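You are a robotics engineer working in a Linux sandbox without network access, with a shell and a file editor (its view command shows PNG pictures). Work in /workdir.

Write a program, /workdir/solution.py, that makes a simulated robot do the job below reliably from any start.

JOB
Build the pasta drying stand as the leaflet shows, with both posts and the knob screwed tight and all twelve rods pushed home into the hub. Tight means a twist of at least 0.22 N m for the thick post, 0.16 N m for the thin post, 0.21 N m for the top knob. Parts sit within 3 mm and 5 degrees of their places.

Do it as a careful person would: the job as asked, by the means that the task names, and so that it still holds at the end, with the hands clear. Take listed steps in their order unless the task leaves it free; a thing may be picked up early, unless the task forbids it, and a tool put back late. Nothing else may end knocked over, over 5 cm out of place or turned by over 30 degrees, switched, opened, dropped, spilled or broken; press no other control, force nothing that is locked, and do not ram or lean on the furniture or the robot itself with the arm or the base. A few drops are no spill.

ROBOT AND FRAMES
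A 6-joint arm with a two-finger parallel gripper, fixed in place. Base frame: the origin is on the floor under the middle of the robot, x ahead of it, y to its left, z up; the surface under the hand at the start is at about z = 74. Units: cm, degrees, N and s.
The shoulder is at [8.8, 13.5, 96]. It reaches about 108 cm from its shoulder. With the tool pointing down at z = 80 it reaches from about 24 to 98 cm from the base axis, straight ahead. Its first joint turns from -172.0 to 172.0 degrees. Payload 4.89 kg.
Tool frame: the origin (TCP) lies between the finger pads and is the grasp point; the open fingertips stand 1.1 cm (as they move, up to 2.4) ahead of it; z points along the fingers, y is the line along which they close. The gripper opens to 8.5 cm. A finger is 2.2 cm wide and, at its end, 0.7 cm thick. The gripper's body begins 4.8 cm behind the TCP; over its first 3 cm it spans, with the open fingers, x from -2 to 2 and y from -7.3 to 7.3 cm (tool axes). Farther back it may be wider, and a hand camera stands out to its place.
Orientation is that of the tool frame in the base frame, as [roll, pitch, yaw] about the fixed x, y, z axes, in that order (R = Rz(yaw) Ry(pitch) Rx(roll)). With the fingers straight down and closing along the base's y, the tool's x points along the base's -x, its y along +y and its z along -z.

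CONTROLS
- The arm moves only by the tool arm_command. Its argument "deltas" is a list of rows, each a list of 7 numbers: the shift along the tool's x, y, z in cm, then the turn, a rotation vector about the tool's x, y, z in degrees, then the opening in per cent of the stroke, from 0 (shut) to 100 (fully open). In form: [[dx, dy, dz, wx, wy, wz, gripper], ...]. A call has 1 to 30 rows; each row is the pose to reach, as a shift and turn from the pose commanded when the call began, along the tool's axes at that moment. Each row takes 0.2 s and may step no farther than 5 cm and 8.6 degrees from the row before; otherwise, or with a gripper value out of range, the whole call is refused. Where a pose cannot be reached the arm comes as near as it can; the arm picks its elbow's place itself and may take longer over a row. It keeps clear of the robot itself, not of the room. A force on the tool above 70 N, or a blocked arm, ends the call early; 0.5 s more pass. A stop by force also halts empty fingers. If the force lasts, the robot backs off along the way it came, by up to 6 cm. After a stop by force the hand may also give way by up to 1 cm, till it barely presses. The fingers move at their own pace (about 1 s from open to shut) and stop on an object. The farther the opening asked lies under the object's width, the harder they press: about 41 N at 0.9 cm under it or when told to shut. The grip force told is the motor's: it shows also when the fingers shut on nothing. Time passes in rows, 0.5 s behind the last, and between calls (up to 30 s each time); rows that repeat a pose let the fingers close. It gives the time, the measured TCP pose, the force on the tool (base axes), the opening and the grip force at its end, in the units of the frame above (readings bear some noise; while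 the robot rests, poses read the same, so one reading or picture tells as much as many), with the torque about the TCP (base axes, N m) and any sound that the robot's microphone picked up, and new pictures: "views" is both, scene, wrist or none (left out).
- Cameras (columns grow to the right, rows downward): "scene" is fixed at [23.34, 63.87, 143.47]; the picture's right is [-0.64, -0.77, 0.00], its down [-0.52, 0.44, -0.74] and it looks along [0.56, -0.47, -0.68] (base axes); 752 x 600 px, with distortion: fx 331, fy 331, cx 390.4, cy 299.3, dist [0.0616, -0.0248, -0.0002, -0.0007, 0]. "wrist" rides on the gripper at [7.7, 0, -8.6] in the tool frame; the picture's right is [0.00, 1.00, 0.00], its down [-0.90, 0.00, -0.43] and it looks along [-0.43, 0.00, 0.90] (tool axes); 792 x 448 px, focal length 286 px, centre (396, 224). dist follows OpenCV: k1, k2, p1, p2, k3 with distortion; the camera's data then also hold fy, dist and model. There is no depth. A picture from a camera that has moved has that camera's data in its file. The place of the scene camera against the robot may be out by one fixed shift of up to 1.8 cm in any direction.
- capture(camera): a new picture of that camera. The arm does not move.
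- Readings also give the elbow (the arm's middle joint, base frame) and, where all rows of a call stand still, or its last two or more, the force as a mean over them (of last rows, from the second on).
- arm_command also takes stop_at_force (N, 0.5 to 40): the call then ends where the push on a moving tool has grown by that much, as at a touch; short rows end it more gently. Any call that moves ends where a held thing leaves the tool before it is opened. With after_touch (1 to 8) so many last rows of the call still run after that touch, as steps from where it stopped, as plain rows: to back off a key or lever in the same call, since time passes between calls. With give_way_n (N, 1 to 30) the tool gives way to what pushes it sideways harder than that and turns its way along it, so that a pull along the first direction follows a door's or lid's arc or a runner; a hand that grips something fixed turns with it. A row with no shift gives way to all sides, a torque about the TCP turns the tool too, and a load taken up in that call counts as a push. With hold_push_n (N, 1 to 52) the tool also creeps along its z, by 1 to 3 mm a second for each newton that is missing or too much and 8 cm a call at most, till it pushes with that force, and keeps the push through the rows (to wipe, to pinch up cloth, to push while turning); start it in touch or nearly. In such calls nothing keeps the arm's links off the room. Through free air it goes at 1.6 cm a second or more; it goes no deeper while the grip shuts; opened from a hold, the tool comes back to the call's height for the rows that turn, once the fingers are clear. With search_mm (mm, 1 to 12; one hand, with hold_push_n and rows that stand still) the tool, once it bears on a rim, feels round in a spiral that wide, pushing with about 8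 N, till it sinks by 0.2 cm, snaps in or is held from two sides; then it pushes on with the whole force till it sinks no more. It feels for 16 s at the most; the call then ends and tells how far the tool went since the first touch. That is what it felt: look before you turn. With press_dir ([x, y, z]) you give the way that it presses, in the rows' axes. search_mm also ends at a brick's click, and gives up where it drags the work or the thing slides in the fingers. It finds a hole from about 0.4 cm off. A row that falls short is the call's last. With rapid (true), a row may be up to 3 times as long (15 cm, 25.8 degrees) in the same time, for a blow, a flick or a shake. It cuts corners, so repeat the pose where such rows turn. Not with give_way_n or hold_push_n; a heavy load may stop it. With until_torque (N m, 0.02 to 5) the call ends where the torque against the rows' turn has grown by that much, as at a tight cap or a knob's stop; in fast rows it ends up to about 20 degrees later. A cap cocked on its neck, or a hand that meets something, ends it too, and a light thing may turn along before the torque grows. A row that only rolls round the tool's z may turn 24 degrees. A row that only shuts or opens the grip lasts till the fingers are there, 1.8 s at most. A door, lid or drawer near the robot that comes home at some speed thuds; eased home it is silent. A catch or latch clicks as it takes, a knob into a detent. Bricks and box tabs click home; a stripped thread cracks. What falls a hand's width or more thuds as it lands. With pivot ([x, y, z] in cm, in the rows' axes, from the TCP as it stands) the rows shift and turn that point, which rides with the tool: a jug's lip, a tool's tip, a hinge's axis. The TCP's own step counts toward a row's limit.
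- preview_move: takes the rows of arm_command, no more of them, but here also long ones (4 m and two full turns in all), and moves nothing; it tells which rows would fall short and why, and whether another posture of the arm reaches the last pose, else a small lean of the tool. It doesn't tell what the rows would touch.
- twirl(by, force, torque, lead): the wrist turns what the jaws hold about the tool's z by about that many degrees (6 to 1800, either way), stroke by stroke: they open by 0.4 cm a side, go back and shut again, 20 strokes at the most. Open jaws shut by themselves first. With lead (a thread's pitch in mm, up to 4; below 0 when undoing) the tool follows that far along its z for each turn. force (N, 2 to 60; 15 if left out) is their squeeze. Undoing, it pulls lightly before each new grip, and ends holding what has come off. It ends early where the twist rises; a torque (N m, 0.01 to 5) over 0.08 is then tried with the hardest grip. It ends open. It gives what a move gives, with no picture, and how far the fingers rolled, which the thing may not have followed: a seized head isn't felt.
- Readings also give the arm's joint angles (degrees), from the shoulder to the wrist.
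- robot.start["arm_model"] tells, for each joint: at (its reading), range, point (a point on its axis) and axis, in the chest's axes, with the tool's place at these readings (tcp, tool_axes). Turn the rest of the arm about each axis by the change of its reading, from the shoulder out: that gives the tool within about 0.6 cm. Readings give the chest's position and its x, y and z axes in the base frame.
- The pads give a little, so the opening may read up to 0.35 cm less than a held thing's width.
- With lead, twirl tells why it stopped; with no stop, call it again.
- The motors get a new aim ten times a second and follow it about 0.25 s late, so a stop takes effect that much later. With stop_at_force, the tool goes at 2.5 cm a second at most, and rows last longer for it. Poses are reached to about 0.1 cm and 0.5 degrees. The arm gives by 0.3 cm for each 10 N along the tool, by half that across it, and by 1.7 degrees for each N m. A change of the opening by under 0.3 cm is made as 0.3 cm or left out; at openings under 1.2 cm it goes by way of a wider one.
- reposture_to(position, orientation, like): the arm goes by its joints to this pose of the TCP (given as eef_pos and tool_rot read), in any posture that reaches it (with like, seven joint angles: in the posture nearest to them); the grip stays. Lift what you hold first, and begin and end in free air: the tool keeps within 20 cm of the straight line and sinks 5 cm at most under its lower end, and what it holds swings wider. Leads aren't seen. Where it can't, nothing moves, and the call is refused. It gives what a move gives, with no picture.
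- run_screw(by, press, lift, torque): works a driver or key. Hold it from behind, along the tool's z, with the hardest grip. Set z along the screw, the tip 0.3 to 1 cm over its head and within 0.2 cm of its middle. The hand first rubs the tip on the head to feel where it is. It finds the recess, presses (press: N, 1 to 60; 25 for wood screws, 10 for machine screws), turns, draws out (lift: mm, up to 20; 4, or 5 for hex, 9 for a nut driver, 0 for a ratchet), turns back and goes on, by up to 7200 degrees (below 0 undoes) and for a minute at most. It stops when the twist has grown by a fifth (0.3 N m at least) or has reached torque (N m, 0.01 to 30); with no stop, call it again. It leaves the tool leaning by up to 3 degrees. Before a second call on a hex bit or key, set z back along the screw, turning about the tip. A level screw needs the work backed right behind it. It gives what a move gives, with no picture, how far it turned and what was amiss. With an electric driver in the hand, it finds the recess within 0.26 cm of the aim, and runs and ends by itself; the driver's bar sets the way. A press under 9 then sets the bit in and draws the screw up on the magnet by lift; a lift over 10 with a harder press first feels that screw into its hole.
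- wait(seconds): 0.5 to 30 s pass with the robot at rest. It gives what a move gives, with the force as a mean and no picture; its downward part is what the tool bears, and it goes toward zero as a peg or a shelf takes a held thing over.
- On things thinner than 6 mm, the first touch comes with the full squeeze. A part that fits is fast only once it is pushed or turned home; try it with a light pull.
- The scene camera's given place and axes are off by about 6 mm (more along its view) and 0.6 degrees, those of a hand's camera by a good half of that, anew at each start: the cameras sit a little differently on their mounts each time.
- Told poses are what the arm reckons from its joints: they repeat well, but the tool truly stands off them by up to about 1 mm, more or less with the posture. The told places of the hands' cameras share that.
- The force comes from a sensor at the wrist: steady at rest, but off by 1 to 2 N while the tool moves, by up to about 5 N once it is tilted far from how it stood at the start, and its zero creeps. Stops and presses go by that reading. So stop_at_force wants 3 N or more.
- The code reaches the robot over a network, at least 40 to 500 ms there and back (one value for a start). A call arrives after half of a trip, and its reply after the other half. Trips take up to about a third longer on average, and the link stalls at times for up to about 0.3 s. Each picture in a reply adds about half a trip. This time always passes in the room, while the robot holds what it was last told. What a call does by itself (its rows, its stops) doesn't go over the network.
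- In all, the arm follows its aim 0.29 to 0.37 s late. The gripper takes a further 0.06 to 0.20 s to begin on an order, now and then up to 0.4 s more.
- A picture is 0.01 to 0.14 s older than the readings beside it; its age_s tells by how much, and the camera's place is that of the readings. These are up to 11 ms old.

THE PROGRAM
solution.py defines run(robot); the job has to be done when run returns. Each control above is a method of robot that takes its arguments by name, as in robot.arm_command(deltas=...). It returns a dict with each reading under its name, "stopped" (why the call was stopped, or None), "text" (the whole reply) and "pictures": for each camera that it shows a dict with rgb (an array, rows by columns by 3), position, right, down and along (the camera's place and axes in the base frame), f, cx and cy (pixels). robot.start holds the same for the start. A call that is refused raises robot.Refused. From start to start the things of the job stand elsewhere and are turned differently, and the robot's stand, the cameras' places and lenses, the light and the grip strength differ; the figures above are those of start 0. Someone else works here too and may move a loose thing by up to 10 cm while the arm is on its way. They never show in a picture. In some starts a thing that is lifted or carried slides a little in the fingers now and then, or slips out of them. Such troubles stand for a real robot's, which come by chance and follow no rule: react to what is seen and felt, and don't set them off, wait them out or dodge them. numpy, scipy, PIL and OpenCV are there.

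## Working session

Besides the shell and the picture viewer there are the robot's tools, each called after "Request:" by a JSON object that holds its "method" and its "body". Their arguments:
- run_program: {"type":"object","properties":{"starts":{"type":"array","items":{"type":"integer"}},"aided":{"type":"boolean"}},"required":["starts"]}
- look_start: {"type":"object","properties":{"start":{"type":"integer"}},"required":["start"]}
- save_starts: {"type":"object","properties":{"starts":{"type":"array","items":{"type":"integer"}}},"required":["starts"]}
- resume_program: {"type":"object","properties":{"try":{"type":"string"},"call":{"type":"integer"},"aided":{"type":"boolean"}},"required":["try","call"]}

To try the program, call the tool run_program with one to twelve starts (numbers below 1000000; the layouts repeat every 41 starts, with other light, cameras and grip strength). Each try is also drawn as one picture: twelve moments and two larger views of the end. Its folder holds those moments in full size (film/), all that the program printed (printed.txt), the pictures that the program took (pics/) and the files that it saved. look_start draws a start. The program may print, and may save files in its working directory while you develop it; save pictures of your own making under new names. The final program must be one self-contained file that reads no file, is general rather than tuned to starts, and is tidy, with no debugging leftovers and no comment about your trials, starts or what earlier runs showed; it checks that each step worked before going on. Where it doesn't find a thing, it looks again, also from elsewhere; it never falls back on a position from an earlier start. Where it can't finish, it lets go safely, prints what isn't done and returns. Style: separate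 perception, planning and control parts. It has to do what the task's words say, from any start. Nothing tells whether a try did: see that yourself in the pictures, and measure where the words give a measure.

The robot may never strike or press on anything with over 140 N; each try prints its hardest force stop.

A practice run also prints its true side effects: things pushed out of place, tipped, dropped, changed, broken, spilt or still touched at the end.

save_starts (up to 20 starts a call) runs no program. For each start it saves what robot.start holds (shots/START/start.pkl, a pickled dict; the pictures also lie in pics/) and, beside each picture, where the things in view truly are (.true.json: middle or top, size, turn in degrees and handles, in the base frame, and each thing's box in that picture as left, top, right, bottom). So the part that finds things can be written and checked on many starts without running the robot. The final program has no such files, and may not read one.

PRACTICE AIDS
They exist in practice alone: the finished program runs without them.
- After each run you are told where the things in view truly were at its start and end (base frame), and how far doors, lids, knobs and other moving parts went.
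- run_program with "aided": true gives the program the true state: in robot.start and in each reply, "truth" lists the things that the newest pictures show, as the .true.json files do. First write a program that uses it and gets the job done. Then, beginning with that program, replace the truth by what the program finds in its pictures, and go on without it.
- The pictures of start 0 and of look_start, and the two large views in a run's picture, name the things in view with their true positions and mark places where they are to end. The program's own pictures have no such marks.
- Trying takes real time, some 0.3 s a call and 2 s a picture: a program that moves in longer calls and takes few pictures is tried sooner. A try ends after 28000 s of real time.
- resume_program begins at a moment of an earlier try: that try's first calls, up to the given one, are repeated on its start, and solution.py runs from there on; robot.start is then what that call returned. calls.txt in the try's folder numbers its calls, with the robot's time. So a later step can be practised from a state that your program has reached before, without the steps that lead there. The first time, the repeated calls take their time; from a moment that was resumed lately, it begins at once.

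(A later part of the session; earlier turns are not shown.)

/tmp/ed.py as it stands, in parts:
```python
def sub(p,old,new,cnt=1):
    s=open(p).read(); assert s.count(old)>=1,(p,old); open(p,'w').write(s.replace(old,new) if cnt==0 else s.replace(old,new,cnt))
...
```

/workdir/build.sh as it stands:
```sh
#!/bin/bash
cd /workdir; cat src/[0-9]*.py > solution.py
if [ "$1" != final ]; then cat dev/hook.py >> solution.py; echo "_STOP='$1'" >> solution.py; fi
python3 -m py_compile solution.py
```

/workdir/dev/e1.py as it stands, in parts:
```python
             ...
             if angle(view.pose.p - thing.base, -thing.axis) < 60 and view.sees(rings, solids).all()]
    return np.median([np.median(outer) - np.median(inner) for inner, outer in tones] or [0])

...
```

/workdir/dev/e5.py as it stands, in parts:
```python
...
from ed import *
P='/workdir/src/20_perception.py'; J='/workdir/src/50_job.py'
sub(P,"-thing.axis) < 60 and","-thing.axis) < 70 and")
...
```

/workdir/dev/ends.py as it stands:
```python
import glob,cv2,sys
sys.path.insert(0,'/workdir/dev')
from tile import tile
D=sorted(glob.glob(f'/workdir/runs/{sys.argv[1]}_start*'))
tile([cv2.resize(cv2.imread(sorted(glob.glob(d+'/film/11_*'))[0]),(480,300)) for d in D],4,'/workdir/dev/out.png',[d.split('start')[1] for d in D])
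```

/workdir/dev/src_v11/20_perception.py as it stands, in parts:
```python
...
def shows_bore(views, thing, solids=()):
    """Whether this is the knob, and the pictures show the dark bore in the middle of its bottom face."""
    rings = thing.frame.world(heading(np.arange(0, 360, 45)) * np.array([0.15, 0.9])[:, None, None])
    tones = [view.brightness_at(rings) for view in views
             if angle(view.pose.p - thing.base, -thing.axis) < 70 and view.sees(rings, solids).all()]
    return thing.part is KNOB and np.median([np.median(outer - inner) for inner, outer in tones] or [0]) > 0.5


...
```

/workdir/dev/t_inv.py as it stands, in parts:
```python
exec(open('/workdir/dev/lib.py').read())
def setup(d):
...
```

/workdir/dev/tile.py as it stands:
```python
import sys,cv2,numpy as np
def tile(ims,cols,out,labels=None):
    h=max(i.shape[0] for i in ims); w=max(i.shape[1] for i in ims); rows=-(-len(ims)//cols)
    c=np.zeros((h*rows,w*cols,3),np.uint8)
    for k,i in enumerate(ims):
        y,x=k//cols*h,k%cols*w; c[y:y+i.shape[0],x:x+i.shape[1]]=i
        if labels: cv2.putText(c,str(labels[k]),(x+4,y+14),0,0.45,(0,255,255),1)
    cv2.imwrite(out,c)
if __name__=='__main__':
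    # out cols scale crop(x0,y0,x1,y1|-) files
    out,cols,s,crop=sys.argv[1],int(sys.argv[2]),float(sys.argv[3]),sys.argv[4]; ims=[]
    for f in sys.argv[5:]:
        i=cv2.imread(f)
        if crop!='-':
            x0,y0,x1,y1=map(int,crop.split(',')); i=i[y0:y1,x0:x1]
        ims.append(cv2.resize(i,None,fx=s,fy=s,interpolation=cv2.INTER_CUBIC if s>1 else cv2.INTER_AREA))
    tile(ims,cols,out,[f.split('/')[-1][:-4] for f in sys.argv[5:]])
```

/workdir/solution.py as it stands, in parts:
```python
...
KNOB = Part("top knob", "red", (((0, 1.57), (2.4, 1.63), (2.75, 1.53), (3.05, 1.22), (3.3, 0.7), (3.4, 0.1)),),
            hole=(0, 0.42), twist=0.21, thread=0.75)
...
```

```bash
cd /workdir; python3 - <<'EOF'
import sys; sys.path.insert(0,'/workdir/dev')
from ed import *
P='/workdir/src/20_perception.py'
sub(P,'''in the middle of its bottom face."""
    rings''','''in the middle of its bottom face."""
    if thing.part is not KNOB:
        return False
    rings''')
sub(P,"    return thing.part is KNOB and np.median(","    return np.median(")
EOF
python3 dev/t_inv.py | cut -c1-100; ./build.sh final; rm -rf dev/src_v11; cp -r src dev/src_v11; tail -5 solution.py
```

```text
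[-0.09  0.27  0.19 -0.11  0.1   0.5 ] [ 69.02 -24.59  74.  ]
inv far [102.    -0.67  75.74] [ 0.58  0.04 -0.81] ['sup 0.99 bore 1', 'sup 0.75 bore 0'] 0.8s
inv +near [102.    -0.68  75.74] [ 0.58  0.03 -0.81] ['sup 0.99 bore 1', 'sup 0.76 bore 0'] 0.8s
inv standoff [102.23  -0.71  75.63] [ 0.47  0.09 -0.88] ['sup 0.78 bore 1', 'sup 0.58 bore 0'] 0.3s
inv b [ 37.   -64.38  75.7 ] [-0.  0. -1.] ['sup 0.98 bore 1', 'sup 0.60 bore 0'] 0.6s
inv b close [ 37.   -64.38  75.69] [-0.  0. -1.] ['sup 0.98 bore 1', 'sup 0.63 bore 0'] 1.2s
inv standoff b [ 37.02 -64.36  75.7 ] [-0.  0. -1.] ['sup 0.98 bore 1', 'sup 0.52 bore 0'] 0.2s
up [102.18   3.8   75.71] [ 0. -0.  1.] ['sup 0.98 bore 0', 'sup 0.89 bore 0'] 0.2s
lying [ 65.01 -37.55  75.64] [-0.77 -0.64  0.  ] ['sup 1.00 bore 0', 'sup 0.78 bore 0'] 1.3s
    try:
        builder.build()
    except Exception as trouble:     # whatever ends the work, the hand has to let go safely
        print(f"Not finished ({trouble}). Left to do: {', '.join(builder.scene.missing()) or 'the last check'}.")
    builder.withdraw()
```

Request:
{"method": "run_program", "body": {"starts": [263,264,265,266,267,268,269,270,271,272,273,274]}}

```text
start 263: the program ran to its end; ended at 1101 s after 504 calls; force stops 0; side effects: none; picture: runs/062_start263/film.png
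truly, at the start (base frame, cm): marble foot middle [64.7, -20.7, 76.2], turned -152.0 degrees; flour dish middle [84.9, -6.7, 75.2], turned -141.0 degrees; rod hub middle [55.0, -53.3, 75.8], turned 135.0 degrees; brass collar middle [68.6, -0.1, 74.5], turned -39.0 degrees; drying rod middle [78.7, 23.7, 76.1], turned -38.0 degrees; drying rod middle [76.7, 21.2, 76.1], turned -38.0 degrees; drying rod middle [74.7, 18.7, 76.1], turned -38.0 degrees; drying rod middle [72.8, 16.2, 76.1], turned -38.0 degrees; drying rod middle [70.8, 13.7, 76.1], turned -38.0 degrees; drying rod middle [68.8, 11.1, 76.1], turned -38.0 degrees; drying rod middle [32.1, -25.1, 76.1], turned -19.0 degrees; drying rod middle [31.1, -28.1, 76.1], turned -19.0 degrees; drying rod middle [30.1, -31.1, 76.1], turned -19.0 degrees; drying rod middle [29.0, -34.2, 76.1], turned -19.0 degrees; drying rod middle [28.0, -37.2, 76.1], turned -19.0 degrees; drying rod middle [27.0, -40.2, 76.1], turned -19.0 degrees
truly, at the end (base frame, cm): marble foot middle [64.7, -20.7, 76.2], turned -152.0 degrees; flour dish middle [64.7, -20.6, 77.4], turned -161.0 degrees; rod hub middle [64.8, -20.7, 95.9], turned 163.0 degrees; brass collar middle [64.7, -20.7, 98.2], turned -59.0 degrees; drying rod middle [54.9, -22.9, 95.1], turned 13.0 degrees; drying rod middle [57.3, -27.5, 95.1], turned 42.0 degrees; drying rod middle [57.9, -13.3, 95.1], turned -47.0 degrees; drying rod middle [72.1, -13.8, 95.1], turned -137.0 degrees; drying rod middle [74.6, -18.5, 95.1], turned -168.0 degrees; drying rod middle [71.6, -28.1, 95.1], turned 132.0 degrees; drying rod middle [74.4, -23.7, 95.1], turned -17.0 degrees; drying rod middle [67.0, -30.5, 95.1], turned 103.0 degrees; drying rod middle [61.8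, -30.4, 95.1], turned 73.0 degrees; drying rod middle [67.8, -11.0, 95.1], turned -107.0 degrees; drying rod middle [62.6, -10.8, 95.1], turned -77.0 degrees; drying rod middle [55.1, -17.7, 95.1], turned -17.0 degrees
The thick post is tight at 0.41 N m.
Trying again: a move was stopped: stopped in row 7: the held thing left the tool; the commanded pose is now the measured one.
The thin post is tight at 0.32 N m.
The top knob is tight at 0.29 N m.

start 264: the program ran to its end; ended at 1184 s after 472 calls; force stops 0; side effects: none; picture: runs/062_start264/film.png
truly, at the start (base frame, cm): marble foot middle [65.9, -38.8, 76.2], turned -27.0 degrees; flour dish middle [91.0, -20.6, 75.2], turned -138.0 degrees; rod hub middle [53.3, -75.2, 75.8], turned 131.0 degrees; brass collar middle [72.2, -22.0, 74.5], turned -46.0 degrees; drying rod middle [80.3, 1.1, 76.1], turned -40.0 degrees; drying rod middle [78.2, -1.3, 76.1], turned -40.0 degrees; drying rod middle [76.1, -3.8, 76.1], turned -40.0 degrees; drying rod middle [74.1, -6.2, 76.1], turned -40.0 degrees; drying rod middle [72.0, -8.7, 76.1], turned -40.0 degrees; drying rod middle [70.0, -11.1, 76.1], turned -40.0 degrees; drying rod middle [40.4, -37.0, 76.1], turned -54.0 degrees; drying rod middle [37.9, -38.9, 76.1], turned -54.0 degrees; drying rod middle [35.3, -40.8, 76.1], turned -54.0 degrees; drying rod middle [32.7, -42.7, 76.1], turned -54.0 degrees; drying rod middle [30.1, -44.5, 76.1], turned -54.0 degrees; drying rod middle [27.5, -46.4, 76.1], turned -54.0 degrees
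truly, at the end (base frame, cm): marble foot middle [65.8, -38.8, 76.2], turned -28.0 degrees; flour dish middle [65.8, -38.8, 77.4], turned -160.0 degrees; rod hub middle [65.9, -38.9, 95.9], turned 142.0 degrees; brass collar middle [65.9, -38.9, 98.2], turned -70.0 degrees; drying rod middle [67.3, -28.8, 95.1], turned -98.0 degrees; drying rod middle [72.0, -30.8, 95.1], turned -128.0 degrees; drying rod middle [57.9, -32.7, 95.1], turned -38.0 degrees; drying rod middle [56.5, -42.7, 95.1], turned 22.0 degrees; drying rod middle [75.3, -35.0, 95.0], turned -158.0 degrees; drying rod middle [75.9, -40.3, 95.1], turned 172.0 degrees; drying rod middle [73.9, -45.0, 95.1], turned 143.0 degrees; drying rod middle [69.8, -48.2, 95.0], turned 113.0 degrees; drying rod middle [64.5, -48.9, 95.1], turned 82.0 degrees; drying rod middle [59.7, -46.9, 95.0], turned 52.0 degrees; drying rod middle [55.9, -37.5, 95.1], turned -8.0 degrees; drying rod middle [62.1, -29.5, 95.1], turned -68.0 degrees
The thick post is tight at 0.45 N m.
The thin post is tight at 0.22 N m.
The top knob is tight at 0.32 N m.

start 265: the program ran to its end; ended at 1063 s after 491 calls; force stops 0; side effects: none; picture: runs/062_start265/film.png
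truly, at the start (base frame, cm): marble foot middle [57.2, -25.8, 76.2], turned 47.0 degrees; flour dish middle [91.7, -18.6, 75.2], turned -124.0 degrees; rod hub middle [43.9, -70.0, 75.8], turned -113.0 degrees; brass collar middle [79.5, -43.9, 74.5], turned -91.0 degrees; drying rod middle [75.9, 4.6, 76.1], turned -27.0 degrees; drying rod middle [74.5, 1.8, 76.1], turned -27.0 degrees; drying rod middle [73.0, -1.1, 76.1], turned -27.0 degrees; drying rod middle [71.5, -3.9, 76.1], turned -27.0 degrees; drying rod middle [70.0, -6.8, 76.1], turned -27.0 degrees; drying rod middle [68.6, -9.6, 76.1], turned -27.0 degrees; drying rod middle [34.4, -41.9, 76.1], turned -32.0 degrees; drying rod middle [32.7, -44.6, 76.1], turned -32.0 degrees; drying rod middle [31.0, -47.3, 76.1], turned -32.0 degrees; drying rod middle [29.3, -50.1, 76.1], turned -32.0 degrees; drying rod middle [27.6, -52.8, 76.1], turned -32.0 degrees; drying rod middle [25.9, -55.5, 76.1], turned -32.0 degrees
truly, at the end (base frame, cm): marble foot middle [57.2, -25.8, 76.2], turned 47.0 degrees; flour dish middle [57.2, -25.8, 77.4], turned -138.0 degrees; rod hub middle [57.2, -25.9, 95.9], turned -83.0 degrees; brass collar middle [57.1, -25.9, 98.2], turned -101.0 degrees; drying rod middle [51.1, -17.8, 95.1], turned -53.0 degrees; drying rod middle [61.2, -16.6, 95.1], turned -113.0 degrees; drying rod middle [53.2, -35.2, 95.1], turned 67.0 degrees; drying rod middle [58.3, -35.9, 95.1], turned 97.0 degrees; drying rod middle [66.5, -29.8, 95.1], turned 157.0 degrees; drying rod middle [63.2, -34.0, 95.1], turned 126.0 degrees; drying rod middle [67.2, -24.7, 95.1], turned -173.0 degrees; drying rod middle [65.3, -19.8, 95.1], turned -143.0 degrees; drying rod middle [56.0,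 -15.8, 95.1], turned -83.0 degrees; drying rod middle [47.9, -21.9, 95.1], turned -23.0 degrees; drying rod middle [47.2, -27.1, 95.1], turned 7.0 degrees; drying rod middle [49.1, -31.9, 95.1], turned 37.0 degrees
The thick post is tight at 0.55 N m.
The thin post is tight at 0.42 N m.
The top knob is tight at 0.40 N m.

start 266: the program ran to its end; ended at 1230 s after 548 calls; force stops 0; side effects: none; picture: runs/062_start266/film.png
truly, at the start (base frame, cm): marble foot middle [55.9, -32.4, 76.2], turned 133.0 degrees; flour dish middle [102.4, -0.8, 75.2], turned 78.0 degrees; rod hub middle [33.9, -70.9, 75.8], turned -76.0 degrees; brass collar middle [74.5, -28.2, 74.5], turned 46.0 degrees; drying rod middle [77.4, 6.8, 76.1], turned -34.0 degrees; drying rod middle [75.6, 4.1, 76.1], turned -34.0 degrees; drying rod middle [73.8, 1.5, 76.1], turned -34.0 degrees; drying rod middle [72.0, -1.1, 76.1], turned -34.0 degrees; drying rod middle [70.2, -3.8, 76.1], turned -34.0 degrees; drying rod middle [68.3, -6.4, 76.1], turned -34.0 degrees; drying rod middle [44.2, -41.6, 76.1], turned -36.0 degrees; drying rod middle [42.3, -44.2, 76.1], turned -36.0 degrees; drying rod middle [40.5, -46.8, 76.1], turned -36.0 degrees; drying rod middle [38.6, -49.4, 76.1], turned -36.0 degrees; drying rod middle [36.7, -52.0, 76.1], turned -36.0 degrees; drying rod middle [34.8, -54.6, 76.1], turned -36.0 degrees
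truly, at the end (base frame, cm): marble foot middle [55.9, -32.4, 76.2], turned 133.0 degrees; flour dish middle [56.0, -32.4, 77.4], turned 36.0 degrees; rod hub middle [55.9, -32.4, 95.9], turned -49.0 degrees; brass collar middle [56.0, -32.4, 98.2], turned 17.0 degrees; drying rod middle [59.2, -22.8, 95.1], turned -109.0 degrees; drying rod middle [63.5, -25.7, 95.1], turned -139.0 degrees; drying rod middle [54.0, -22.5, 95.1], turned -79.0 degrees; drying rod middle [49.3, -24.8, 95.1], turned -49.0 degrees; drying rod middle [46.4, -29.1, 95.1], turned -19.0 degrees; drying rod middle [48.3, -39.1, 95.1], turned 41.0 degrees; drying rod middle [65.5, -35.6, 95.1], turned 161.0 degrees; drying rod middle [62.5, -40.1, 95.1], turned 130.0 degrees; drying rod middle [65.9, -30.4, 95.1], turned -168.0 degrees; drying rod middle [57.9, -42.3, 95.1], turned 101.0 degrees; drying rod middle [52.7, -42.0, 95.1], turned 71.0 degrees; drying rod middle [46.0, -34.4, 95.1], turned 11.0 degrees
Trying again: a move was stopped: stopped in row 24: the held thing left the tool; the commanded pose is now the measured one.
Trying again: a move was stopped: stopped in row 3: the held thing left the tool; the commanded pose is now the measured one.
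The thick post is tight at 0.36 N m.
The thin post is tight at 0.23 N m.
The top knob is tight at 0.30 N m.

start 267: the program ran to its end; ended at 1075 s after 477 calls; force stops 0; side effects: none; picture: runs/062_start267/film.png
truly, at the start (base frame, cm): marble foot middle [46.5, -15.4, 76.2], turned -110.0 degrees; flour dish middle [79.4, -16.1, 75.2], turned -147.0 degrees; rod hub middle [48.5, -61.5, 75.8], turned 80.0 degrees; brass collar middle [92.3, -10.4, 74.5], turned 56.0 degrees; drying rod middle [75.6, 12.5, 76.1], turned -32.0 degrees; drying rod middle [73.9, 9.8, 76.1], turned -32.0 degrees; drying rod middle [72.2, 7.1, 76.1], turned -32.0 degrees; drying rod middle [70.5, 4.4, 76.1], turned -32.0 degrees; drying rod middle [68.8, 1.7, 76.1], turned -32.0 degrees; drying rod middle [67.1, -1.0, 76.1], turned -32.0 degrees; drying rod middle [33.0, -32.3, 76.1], turned -31.0 degrees; drying rod middle [31.4, -35.1, 76.1], turned -31.0 degrees; drying rod middle [29.7, -37.8, 76.1], turned -31.0 degrees; drying rod middle [28.1, -40.6, 76.1], turned -31.0 degrees; drying rod middle [26.4, -43.3, 76.1], turned -31.0 degrees; drying rod middle [24.8, -46.1, 76.1], turned -31.0 degrees
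truly, at the end (base frame, cm): marble foot middle [46.5, -15.4, 76.2], turned -111.0 degrees; flour dish middle [46.5, -15.4, 77.4], turned -172.0 degrees; rod hub middle [46.4, -15.4, 95.9], turned 107.0 degrees; brass collar middle [46.4, -15.4, 98.2], turned 27.0 degrees; drying rod middle [53.3, -7.9, 95.1], turned -133.0 degrees; drying rod middle [56.3, -17.6, 95.1], turned 167.0 degrees; drying rod middle [49.4, -25.0, 95.1], turned 107.0 degrees; drying rod middle [44.1, -25.2, 95.1], turned 77.0 degrees; drying rod middle [36.7, -18.4, 95.0], turned 17.0 degrees; drying rod middle [36.6, -13.1, 95.1], turned -13.0 degrees; drying rod middle [38.9, -8.5, 95.1], turned -43.0 degrees; drying rod middle [43.5, -5.7, 95.1], turned -73.0 degrees; drying rod middle [48.7, -5.5, 95.1], turned -103.0 degrees; drying rod middle [39.6, -22.8, 95.1], turned 47.0 degrees; drying rod middle [53.9, -22.2, 95.1], turned 137.0 degrees; drying rod middle [56.1, -12.3, 95.1], turned 18.0 degrees
The thick post is tight at 0.44 N m.
The thin post is tight at 0.30 N m.
The top knob is tight at 0.51 N m.

start 268: the program ran to its end; ended at 1131 s after 525 calls; force stops 0; side effects: none; picture: runs/062_start268/film.png
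truly, at the start (base frame, cm): marble foot middle [72.7, -25.9, 76.2], turned 38.0 degrees; flour dish middle [99.6, -10.4, 75.2], turned -108.0 degrees; rod hub middle [47.6, -64.6, 75.8], turned 43.0 degrees; brass collar middle [88.5, -33.7, 74.5], turned -17.0 degrees; drying rod middle [86.5, 6.5, 76.1], turned -49.0 degrees; drying rod middle [84.1, 4.4, 76.1], turned -49.0 degrees; drying rod middle [81.7, 2.3, 76.1], turned -49.0 degrees; drying rod middle [79.2, 0.2, 76.1], turned -49.0 degrees; drying rod middle [76.8, -1.9, 76.1], turned -49.0 degrees; drying rod middle [74.4, -4.0, 76.1], turned -49.0 degrees; drying rod middle [43.6, -37.0, 76.1], turned -35.0 degrees; drying rod middle [41.8, -39.7, 76.1], turned -35.0 degrees; drying rod middle [39.9, -42.3, 76.1], turned -35.0 degrees; drying rod middle [38.1, -44.9, 76.1], turned -35.0 degrees; drying rod middle [36.2, -47.5, 76.1], turned -35.0 degrees; drying rod middle [34.4, -50.1, 76.1], turned -35.0 degrees
truly, at the end (base frame, cm): marble foot middle [72.8, -25.8, 76.2], turned 38.0 degrees; flour dish middle [72.8, -25.9, 77.4], turned -129.0 degrees; rod hub middle [72.8, -25.9, 95.9], turned 72.0 degrees; brass collar middle [72.8, -25.9, 98.2], turned -23.0 degrees; drying rod middle [70.6, -16.0, 95.1], turned 103.0 degrees; drying rod middle [80.3, -19.1, 95.1], turned -138.0 degrees; drying rod middle [82.7, -23.7, 95.1], turned -168.0 degrees; drying rod middle [82.5, -29.0, 95.1], turned 162.0 degrees; drying rod middle [75.1, -35.8, 95.1], turned 102.0 degrees; drying rod middle [79.7, -33.5, 95.0], turned 133.0 degrees; drying rod middle [69.7, -35.5, 95.1], turned 72.0 degrees; drying rod middle [75.9, -16.2, 95.1], turned -107.0 degrees; drying rod middle [66.0, -18.4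, 95.1], turned -48.0 degrees; drying rod middle [63.2, -22.9, 95.1], turned -18.0 degrees; drying rod middle [63.0, -28.0, 95.1], turned 12.0 degrees; drying rod middle [65.4, -32.7, 95.1], turned 42.0 degrees
The thick post is tight at 0.46 N m.
The thin post is tight at 0.32 N m.
The top knob is tight at 0.32 N m.

start 269: the program ran to its end; ended at 1245 s after 513 calls; force stops 0; side effects: none; picture: runs/062_start269/film.png
truly, at the start (base frame, cm): marble foot middle [64.7, -21.7, 76.2], turned 174.0 degrees; flour dish middle [93.4, -14.9, 75.2], turned 45.0 degrees; rod hub middle [20.8, -55.4, 75.8], turned 155.0 degrees; brass collar middle [102.2, -5.0, 74.5], turned 177.0 degrees; drying rod middle [83.6, 9.0, 76.1], turned -31.0 degrees; drying rod middle [81.9, 6.3, 76.1], turned -31.0 degrees; drying rod middle [80.3, 3.5, 76.1], turned -31.0 degrees; drying rod middle [78.6, 0.8, 76.1], turned -31.0 degrees; drying rod middle [77.0, -2.0, 76.1], turned -31.0 degrees; drying rod middle [75.4, -4.7, 76.1], turned -31.0 degrees; drying rod middle [46.5, -40.5, 76.1], turned -21.0 degrees; drying rod middle [45.4, -43.5, 76.1], turned -21.0 degrees; drying rod middle [44.3, -46.5, 76.1], turned -21.0 degrees; drying rod middle [43.1, -49.5, 76.1], turned -21.0 degrees; drying rod middle [42.0, -52.5, 76.1], turned -21.0 degrees; drying rod middle [40.9, -55.5, 76.1], turned -21.0 degrees
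truly, at the end (base frame, cm): marble foot middle [64.7, -21.6, 76.2], turned 174.0 degrees; flour dish middle [64.7, -21.7, 77.4], turned 35.0 degrees; rod hub middle [64.7, -21.7, 95.9], turned -156.0 degrees; brass collar middle [64.7, -21.7, 98.2], turned 145.0 degrees; drying rod middle [60.7, -12.4, 95.1], turned -66.0 degrees; drying rod middle [54.7, -20.6, 95.1], turned -6.0 degrees; drying rod middle [58.7, -29.9, 95.1], turned 54.0 degrees; drying rod middle [63.6, -31.8, 95.1], turned 84.0 degrees; drying rod middle [68.8, -31.0, 95.1], turned -66.0 degrees; drying rod middle [72.9, -27.7, 95.1], turned 143.0 degrees; drying rod middle [74.8, -22.8, 95.1], turned 174.0 degrees; drying rod middle [74.0, -17.6, 95.1], turned -156.0 degrees; drying rod middle [55.5, -25.8, 95.1], turned 24.0 degrees; drying rod middle [56.6, -15.7, 95.1], turned -36.0 degrees; drying rod middle [70.7, -13.5, 95.1], turned -126.0 degrees; drying rod middle [65.8, -11.7, 95.1], turned -96.0 degrees
Trying again: the thick post is out of reach.
The thick post is tight at 0.31 N m.
The thin post is tight at 0.25 N m.
The top knob is tight at 0.32 N m.

start 270: the program ran to its end; ended at 1063 s after 471 calls; force stops 0; side effects: none; picture: runs/062_start270/film.png
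truly, at the start (base frame, cm): marble foot middle [67.6, -30.5, 76.2], turned 54.0 degrees; flour dish middle [89.1, -17.9, 75.2], turned -152.0 degrees; rod hub middle [55.2, -72.4, 75.8], turned -65.0 degrees; brass collar middle [50.5, -18.5, 74.5], turned 104.0 degrees; drying rod middle [72.9, 3.8, 76.1], turned -44.0 degrees; drying rod middle [70.7, 1.4, 76.1], turned -44.0 degrees; drying rod middle [68.5, -0.9, 76.1], turned -44.0 degrees; drying rod middle [66.3, -3.2, 76.1], turned -44.0 degrees; drying rod middle [64.0, -5.5, 76.1], turned -44.0 degrees; drying rod middle [61.8, -7.8, 76.1], turned -44.0 degrees; drying rod middle [40.0, -40.5, 76.1], turned -46.0 degrees; drying rod middle [37.7, -42.7, 76.1], turned -46.0 degrees; drying rod middle [35.4, -44.9, 76.1], turned -46.0 degrees; drying rod middle [33.1, -47.1, 76.1], turned -46.0 degrees; drying rod middle [30.8, -49.4, 76.1], turned -46.0 degrees; drying rod middle [28.5, -51.6, 76.1], turned -46.0 degrees
truly, at the end (base frame, cm): marble foot middle [67.5, -30.5, 76.2], turned 53.0 degrees; flour dish middle [67.6, -30.5, 77.4], turned -168.0 degrees; rod hub middle [67.6, -30.6, 95.9], turned -53.0 degrees; brass collar middle [67.6, -30.5, 98.2], turned 92.0 degrees; drying rod middle [71.5, -21.3, 95.1], turned -113.0 degrees; drying rod middle [59.5, -36.7, 95.1], turned 37.0 degrees; drying rod middle [63.6, -39.9, 95.1], turned 67.0 degrees; drying rod middle [77.6, -29.3, 95.0], turned -173.0 degrees; drying rod middle [76.9, -34.5, 95.1], turned 157.0 degrees; drying rod middle [73.7, -38.6, 95.1], turned 127.0 degrees; drying rod middle [68.9, -40.6, 95.1], turned 97.0 degrees; drying rod middle [75.6, -24.5, 95.1], turned -143.0 degrees; drying rod middle [66.3, -20.5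, 95.1], turned -83.0 degrees; drying rod middle [61.5, -22.5, 95.1], turned -53.0 degrees; drying rod middle [58.2, -26.7, 95.1], turned -23.0 degrees; drying rod middle [57.5, -31.9, 95.1], turned 7.0 degrees
The thick post is tight at 0.32 N m.
The thin post is tight at 0.23 N m.
The top knob is tight at 0.32 N m.

start 271: the program ran to its end; ended at 1154 s after 515 calls; force stops 0; side effects: none; picture: runs/062_start271/film.png
truly, at the start (base frame, cm): marble foot middle [56.9, -32.2, 76.2], turned -153.0 degrees; flour dish middle [92.5, -12.6, 75.2], turned -138.0 degrees; rod hub middle [44.1, -70.4, 75.8], turned 50.0 degrees; brass collar middle [72.6, -18.5, 74.5], turned -50.0 degrees; drying rod middle [81.8, 11.5, 76.1], turned -22.0 degrees; drying rod middle [80.6, 8.6, 76.1], turned -22.0 degrees; drying rod middle [79.4, 5.6, 76.1], turned -22.0 degrees; drying rod middle [78.2, 2.7, 76.1], turned -22.0 degrees; drying rod middle [76.9, -0.3, 76.1], turned -22.0 degrees; drying rod middle [75.7, -3.3, 76.1], turned -22.0 degrees; drying rod middle [38.8, -40.4, 76.1], turned -36.0 degrees; drying rod middle [36.9, -43.0, 76.1], turned -36.0 degrees; drying rod middle [35.1, -45.6, 76.1], turned -36.0 degrees; drying rod middle [33.2, -48.1, 76.1], turned -36.0 degrees; drying rod middle [31.3, -50.7, 76.1], turned -36.0 degrees; drying rod middle [29.4, -53.3, 76.1], turned -36.0 degrees
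truly, at the end (base frame, cm): marble foot middle [56.9, -32.1, 76.2], turned -153.0 degrees; flour dish middle [56.8, -32.1, 77.4], turned -166.0 degrees; rod hub middle [56.9, -32.1, 95.9], turned 61.0 degrees; brass collar middle [56.8, -32.2, 98.2], turned -69.0 degrees; drying rod middle [61.9, -23.3, 95.1], turned -119.0 degrees; drying rod middle [56.8, -22.0, 95.1], turned -89.0 degrees; drying rod middle [51.7, -23.4, 95.1], turned -59.0 degrees; drying rod middle [48.1, -27.1, 95.1], turned -29.0 degrees; drying rod middle [46.8, -32.2, 95.1], turned 1.0 degrees; drying rod middle [51.9, -40.9, 95.1], turned 60.0 degrees; drying rod middle [65.7, -37.0, 95.1], turned 151.0 degrees; drying rod middle [67.0, -32.0, 95.1], turned -180.0 degrees; drying rod middle [62.1, -40.8, 95.1], turned 121.0 degrees; drying rod middle [57.0, -42.2, 95.1], turned 91.0 degrees; drying rod middle [65.6, -26.9, 95.1], turned -149.0 degrees; drying rod middle [48.2, -37.2, 95.1], turned 30.0 degrees
Trying again: the thick post is not between the fingers.
The thick post is tight at 0.47 N m.
The thin post is tight at 0.34 N m.
The top knob is tight at 0.39 N m.

start 272: the program ran to its end; ended at 1126 s after 497 calls; force stops 0; side effects: none; picture: runs/062_start272/film.png
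truly, at the start (base frame, cm): marble foot middle [69.0, -29.9, 76.2], turned -55.0 degrees; flour dish middle [99.9, -8.8, 75.2], turned -57.0 degrees; rod hub middle [71.2, -58.0, 75.8], turned 126.0 degrees; brass collar middle [61.4, -13.3, 74.5], turned -157.0 degrees; drying rod middle [89.1, 6.8, 76.1], turned -52.0 degrees; drying rod middle [86.6, 4.8, 76.1], turned -52.0 degrees; drying rod middle [84.0, 2.9, 76.1], turned -52.0 degrees; drying rod middle [81.5, 0.9, 76.1], turned -52.0 degrees; drying rod middle [79.0, -1.1, 76.1], turned -52.0 degrees; drying rod middle [76.5, -3.1, 76.1], turned -52.0 degrees; drying rod middle [45.1, -35.3, 76.1], turned -51.0 degrees; drying rod middle [42.6, -37.3, 76.1], turned -51.0 degrees; drying rod middle [40.1, -39.3, 76.1], turned -51.0 degrees; drying rod middle [37.6, -41.3, 76.1], turned -51.0 degrees; drying rod middle [35.1, -43.3, 76.1], turned -51.0 degrees; drying rod middle [32.6, -45.3, 76.1], turned -51.0 degrees
truly, at the end (base frame, cm): marble foot middle [69.0, -29.9, 76.2], turned -56.0 degrees; flour dish middle [69.0, -29.9, 77.4], turned -82.0 degrees; rod hub middle [68.9, -29.9, 95.9], turned 127.0 degrees; brass collar middle [68.9, -29.9, 98.2], turned -167.0 degrees; drying rod middle [72.9, -20.6, 95.1], turned -113.0 degrees; drying rod middle [62.8, -21.8, 95.1], turned -53.0 degrees; drying rod middle [58.8, -31.0, 95.1], turned 7.0 degrees; drying rod middle [60.8, -36.0, 95.1], turned 37.0 degrees; drying rod middle [64.8, -39.2, 95.1], turned 67.0 degrees; drying rod middle [70.0, -39.9, 95.1], turned 97.0 degrees; drying rod middle [74.9, -38.0, 95.1], turned 126.0 degrees; drying rod middle [78.2, -33.9, 95.1], turned 157.0 degrees; drying rod middle [78.9, -28.7, 95.1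], turned -173.0 degrees; drying rod middle [77.0, -23.9, 95.1], turned -144.0 degrees; drying rod middle [59.6, -25.9, 95.1], turned -23.0 degrees; drying rod middle [67.7, -19.8, 95.1], turned -83.0 degrees
Trying again: the flour dish is not between the fingers.
The thick post is tight at 0.34 N m.
The thin post is tight at 0.28 N m.
The top knob is tight at 0.27 N m.

start 273: the program ran to its end; ended at 1146 s after 510 calls; force stops 0; side effects: none; picture: runs/062_start273/film.png
truly, at the start (base frame, cm): marble foot middle [45.5, -30.0, 76.2], turned -11.0 degrees; flour dish middle [94.3, -21.7, 75.2], turned 108.0 degrees; rod hub middle [34.8, -68.9, 75.8], turned 9.0 degrees; brass collar middle [61.7, -51.1, 74.5], turned 0.0 degrees; drying rod middle [76.2, 0.7, 76.1], turned -63.0 degrees; drying rod middle [73.4, -0.8, 76.1], turned -63.0 degrees; drying rod middle [70.5, -2.2, 76.1], turned -63.0 degrees; drying rod middle [67.7, -3.7, 76.1], turned -63.0 degrees; drying rod middle [64.8, -5.1, 76.1], turned -63.0 degrees; drying rod middle [62.0, -6.6, 76.1], turned -63.0 degrees; drying rod middle [28.0, -37.9, 76.1], turned -37.0 degrees; drying rod middle [26.1, -40.5, 76.1], turned -37.0 degrees; drying rod middle [24.2, -43.1, 76.1], turned -37.0 degrees; drying rod middle [22.2, -45.6, 76.1], turned -37.0 degrees; drying rod middle [20.3, -48.2, 76.1], turned -37.0 degrees; drying rod middle [18.4, -50.8, 76.1], turned -37.0 degrees
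truly, at the end (base frame, cm): marble foot middle [45.5, -30.0, 76.2], turned -12.0 degrees; flour dish middle [45.5, -30.0, 77.4], turned 68.0 degrees; rod hub middle [45.5, -30.0, 95.9], turned 40.0 degrees; brass collar middle [45.5, -30.0, 98.2], turned 2.0 degrees; drying rod middle [53.3, -23.6, 95.1], turned -141.0 degrees; drying rod middle [49.0, -20.5, 95.1], turned -111.0 degrees; drying rod middle [43.9, -20.0, 95.1], turned -81.0 degrees; drying rod middle [39.1, -22.2, 95.1], turned -51.0 degrees; drying rod middle [35.5, -31.7, 95.1], turned 9.0 degrees; drying rod middle [41.9, -39.5, 95.1], turned 69.0 degrees; drying rod middle [52.0, -37.8, 95.1], turned -50.0 degrees; drying rod middle [55.0, -33.6, 95.1], turned -21.0 degrees; drying rod middle [47.1, -40.0, 95.1], turned 99.0 degrees; drying rod middle [55.5, -28.4, 95.1], turned 10.0 degrees; drying rod middle [37.7, -36.5, 95.1], turned 39.0 degrees; drying rod middle [36.0, -26.5, 95.1], turned -21.0 degrees
The thick post is tight at 0.41 N m.
The thin post is tight at 0.29 N m.
Trying again: the rod hub is not between the fingers.
The top knob is tight at 0.34 N m.

start 274: the program ran to its end; ended at 1208 s after 513 calls; force stops 0; side effects: none; picture: runs/062_start274/film.png
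truly, at the start (base frame, cm): marble foot middle [73.1, -40.2, 76.2], turned -75.0 degrees; flour dish middle [98.0, -16.3, 75.2], turned -128.0 degrees; rod hub middle [50.8, -68.7, 75.8], turned 43.0 degrees; brass collar middle [109.8, -9.2, 74.5], turned 67.0 degrees; drying rod middle [83.7, -2.6, 76.1], turned -47.0 degrees; drying rod middle [81.4, -4.8, 76.1], turned -47.0 degrees; drying rod middle [79.1, -7.0, 76.1], turned -47.0 degrees; drying rod middle [76.8, -9.2, 76.1], turned -47.0 degrees; drying rod middle [74.4, -11.4, 76.1], turned -47.0 degrees; drying rod middle [72.1, -13.6, 76.1], turned -47.0 degrees; drying rod middle [49.2, -47.2, 76.1], turned -67.0 degrees; drying rod middle [46.3, -48.5, 76.1], turned -67.0 degrees; drying rod middle [43.3, -49.7, 76.1], turned -67.0 degrees; drying rod middle [40.3, -50.9, 76.1], turned -67.0 degrees; drying rod middle [37.4, -52.2, 76.1], turned -67.0 degrees; drying rod middle [34.4, -53.4, 76.1], turned -67.0 degrees
truly, at the end (base frame, cm): marble foot middle [73.0, -40.2, 76.2], turned -75.0 degrees; flour dish middle [73.1, -40.2, 77.4], turned -150.0 degrees; rod hub middle [73.1, -40.2, 95.9], turned 53.0 degrees; brass collar middle [73.0, -40.2, 98.2], turned 27.0 degrees; drying rod middle [63.0, -39.0, 95.1], turned -7.0 degrees; drying rod middle [69.1, -30.9, 95.1], turned -67.0 degrees; drying rod middle [79.2, -32.2, 95.1], turned -127.0 degrees; drying rod middle [67.0, -48.3, 95.1], turned 53.0 degrees; drying rod middle [71.8, -50.3, 95.1], turned 83.0 degrees; drying rod middle [77.0, -49.6, 95.1], turned 113.0 degrees; drying rod middle [81.2, -46.3, 95.0], turned 144.0 degrees; drying rod middle [83.1, -41.5, 95.1], turned 173.0 degrees; drying rod middle [82.4, -36.3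, 95.1], turned -157.0 degrees; drying rod middle [74.4, -30.2, 95.1], turned -97.0 degrees; drying rod middle [65.0, -34.2, 95.1], turned -37.0 degrees; drying rod middle [63.8, -44.2, 95.1], turned 23.0 degrees
The thick post is tight at 0.32 N m.
The thin post is tight at 0.24 N m.
The top knob is tight at 0.31 N m.
```

```bash
cd /workdir && python3 dev/ends.py 062 && ls -la dev/out.png solution.py && ls runs | tail -5
```

```text
-rw-r--r-- 1 agent agent 2048638 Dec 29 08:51 dev/out.png
-rw-r--r-- 1 agent agent  102732 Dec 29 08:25 solution.py
062_start270
062_start271
062_start272
062_start273
062_start274
```

View /workdir/dev/out.png

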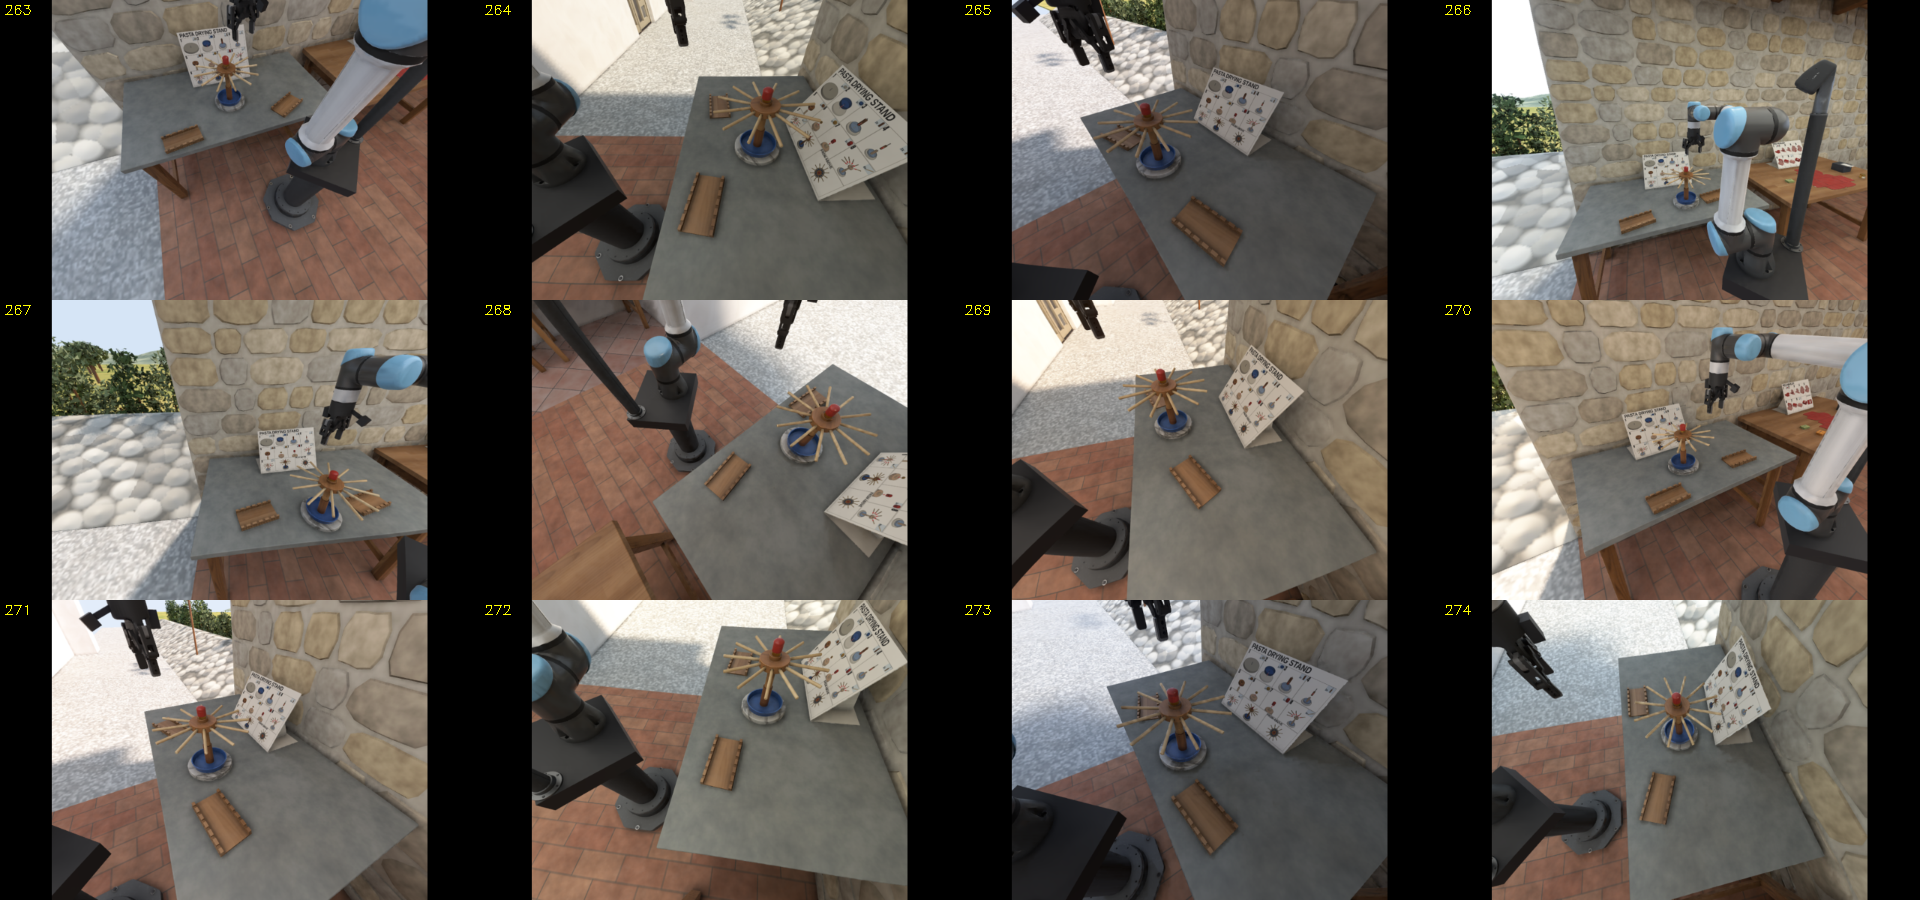

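```bash
cd /workdir && ls runs/062_start263 && for d in runs/062_start*; do f=$(ls $d/*.py 2>/dev/null | head -1); if [ -n "$f" ]; then cmp -s $f solution.py && echo "$d same" || echo "$d DIFFERENT"; fi; done; python3 -m py_compile solution.py && echo compiled; grep -n -E "open\(|imwrite|imread|pickle|truth|np\.load|np\.save|TODO|debug" solution.py | head; echo ---; for d in runs/062_start*; do echo "== $d"; cat $d/printed.txt | head -30; done
```

```text
calls.txt
film
film.png
pics
printed.txt
solution.py
runs/062_start263 same
runs/062_start264 same
runs/062_start265 same
runs/062_start266 same
runs/062_start267 same
runs/062_start268 same
runs/062_start269 same
runs/062_start270 same
runs/062_start271 same
runs/062_start272 same
runs/062_start273 same
runs/062_start274 same
compiled
---
== runs/062_start263
The thick post is tight at 0.41 N m.
Trying again: a move was stopped: stopped in row 7: the held thing left the tool; the commanded pose is now the measured one.
The thin post is tight at 0.32 N m.
The top knob is tight at 0.29 N m.
== runs/062_start264
The thick post is tight at 0.45 N m.
The thin post is tight at 0.22 N m.
The top knob is tight at 0.32 N m.
== runs/062_start265
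The thick post is tight at 0.55 N m.
The thin post is tight at 0.42 N m.
The top knob is tight at 0.40 N m.
== runs/062_start266
Trying again: a move was stopped: stopped in row 24: the held thing left the tool; the commanded pose is now the measured one.
Trying again: a move was stopped: stopped in row 3: the held thing left the tool; the commanded pose is now the measured one.
The thick post is tight at 0.36 N m.
The thin post is tight at 0.23 N m.
The top knob is tight at 0.30 N m.
== runs/062_start267
The thick post is tight at 0.44 N m.
The thin post is tight at 0.30 N m.
The top knob is tight at 0.51 N m.
== runs/062_start268
The thick post is tight at 0.46 N m.
The thin post is tight at 0.32 N m.
The top knob is tight at 0.32 N m.
== runs/062_start269
Trying again: the thick post is out of reach.
The thick post is tight at 0.31 N m.
The thin post is tight at 0.25 N m.
The top knob is tight at 0.32 N m.
== runs/062_start270
The thick post is tight at 0.32 N m.
The thin post is tight at 0.23 N m.
The top knob is tight at 0.32 N m.
== runs/062_start271
Trying again: the thick post is not between the fingers.
The thick post is tight at 0.47 N m.
The thin post is tight at 0.34 N m.
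The top knob is tight at 0.39 N m.
== runs/062_start272
Trying again: the flour dish is not between the fingers.
The thick post is tight at 0.34 N m.
The thin post is tight at 0.28 N m.
The top knob is tight at 0.27 N m.
== runs/062_start273
The thick post is tight at 0.41 N m.
The thin post is tight at 0.29 N m.
Trying again: the rod hub is not between the fingers.
The top knob is tight at 0.34 N m.
== runs/062_start274
The thick post is tight at 0.32 N m.
The thin post is tight at 0.24 N m.
The top knob is tight at 0.31 N m.
```

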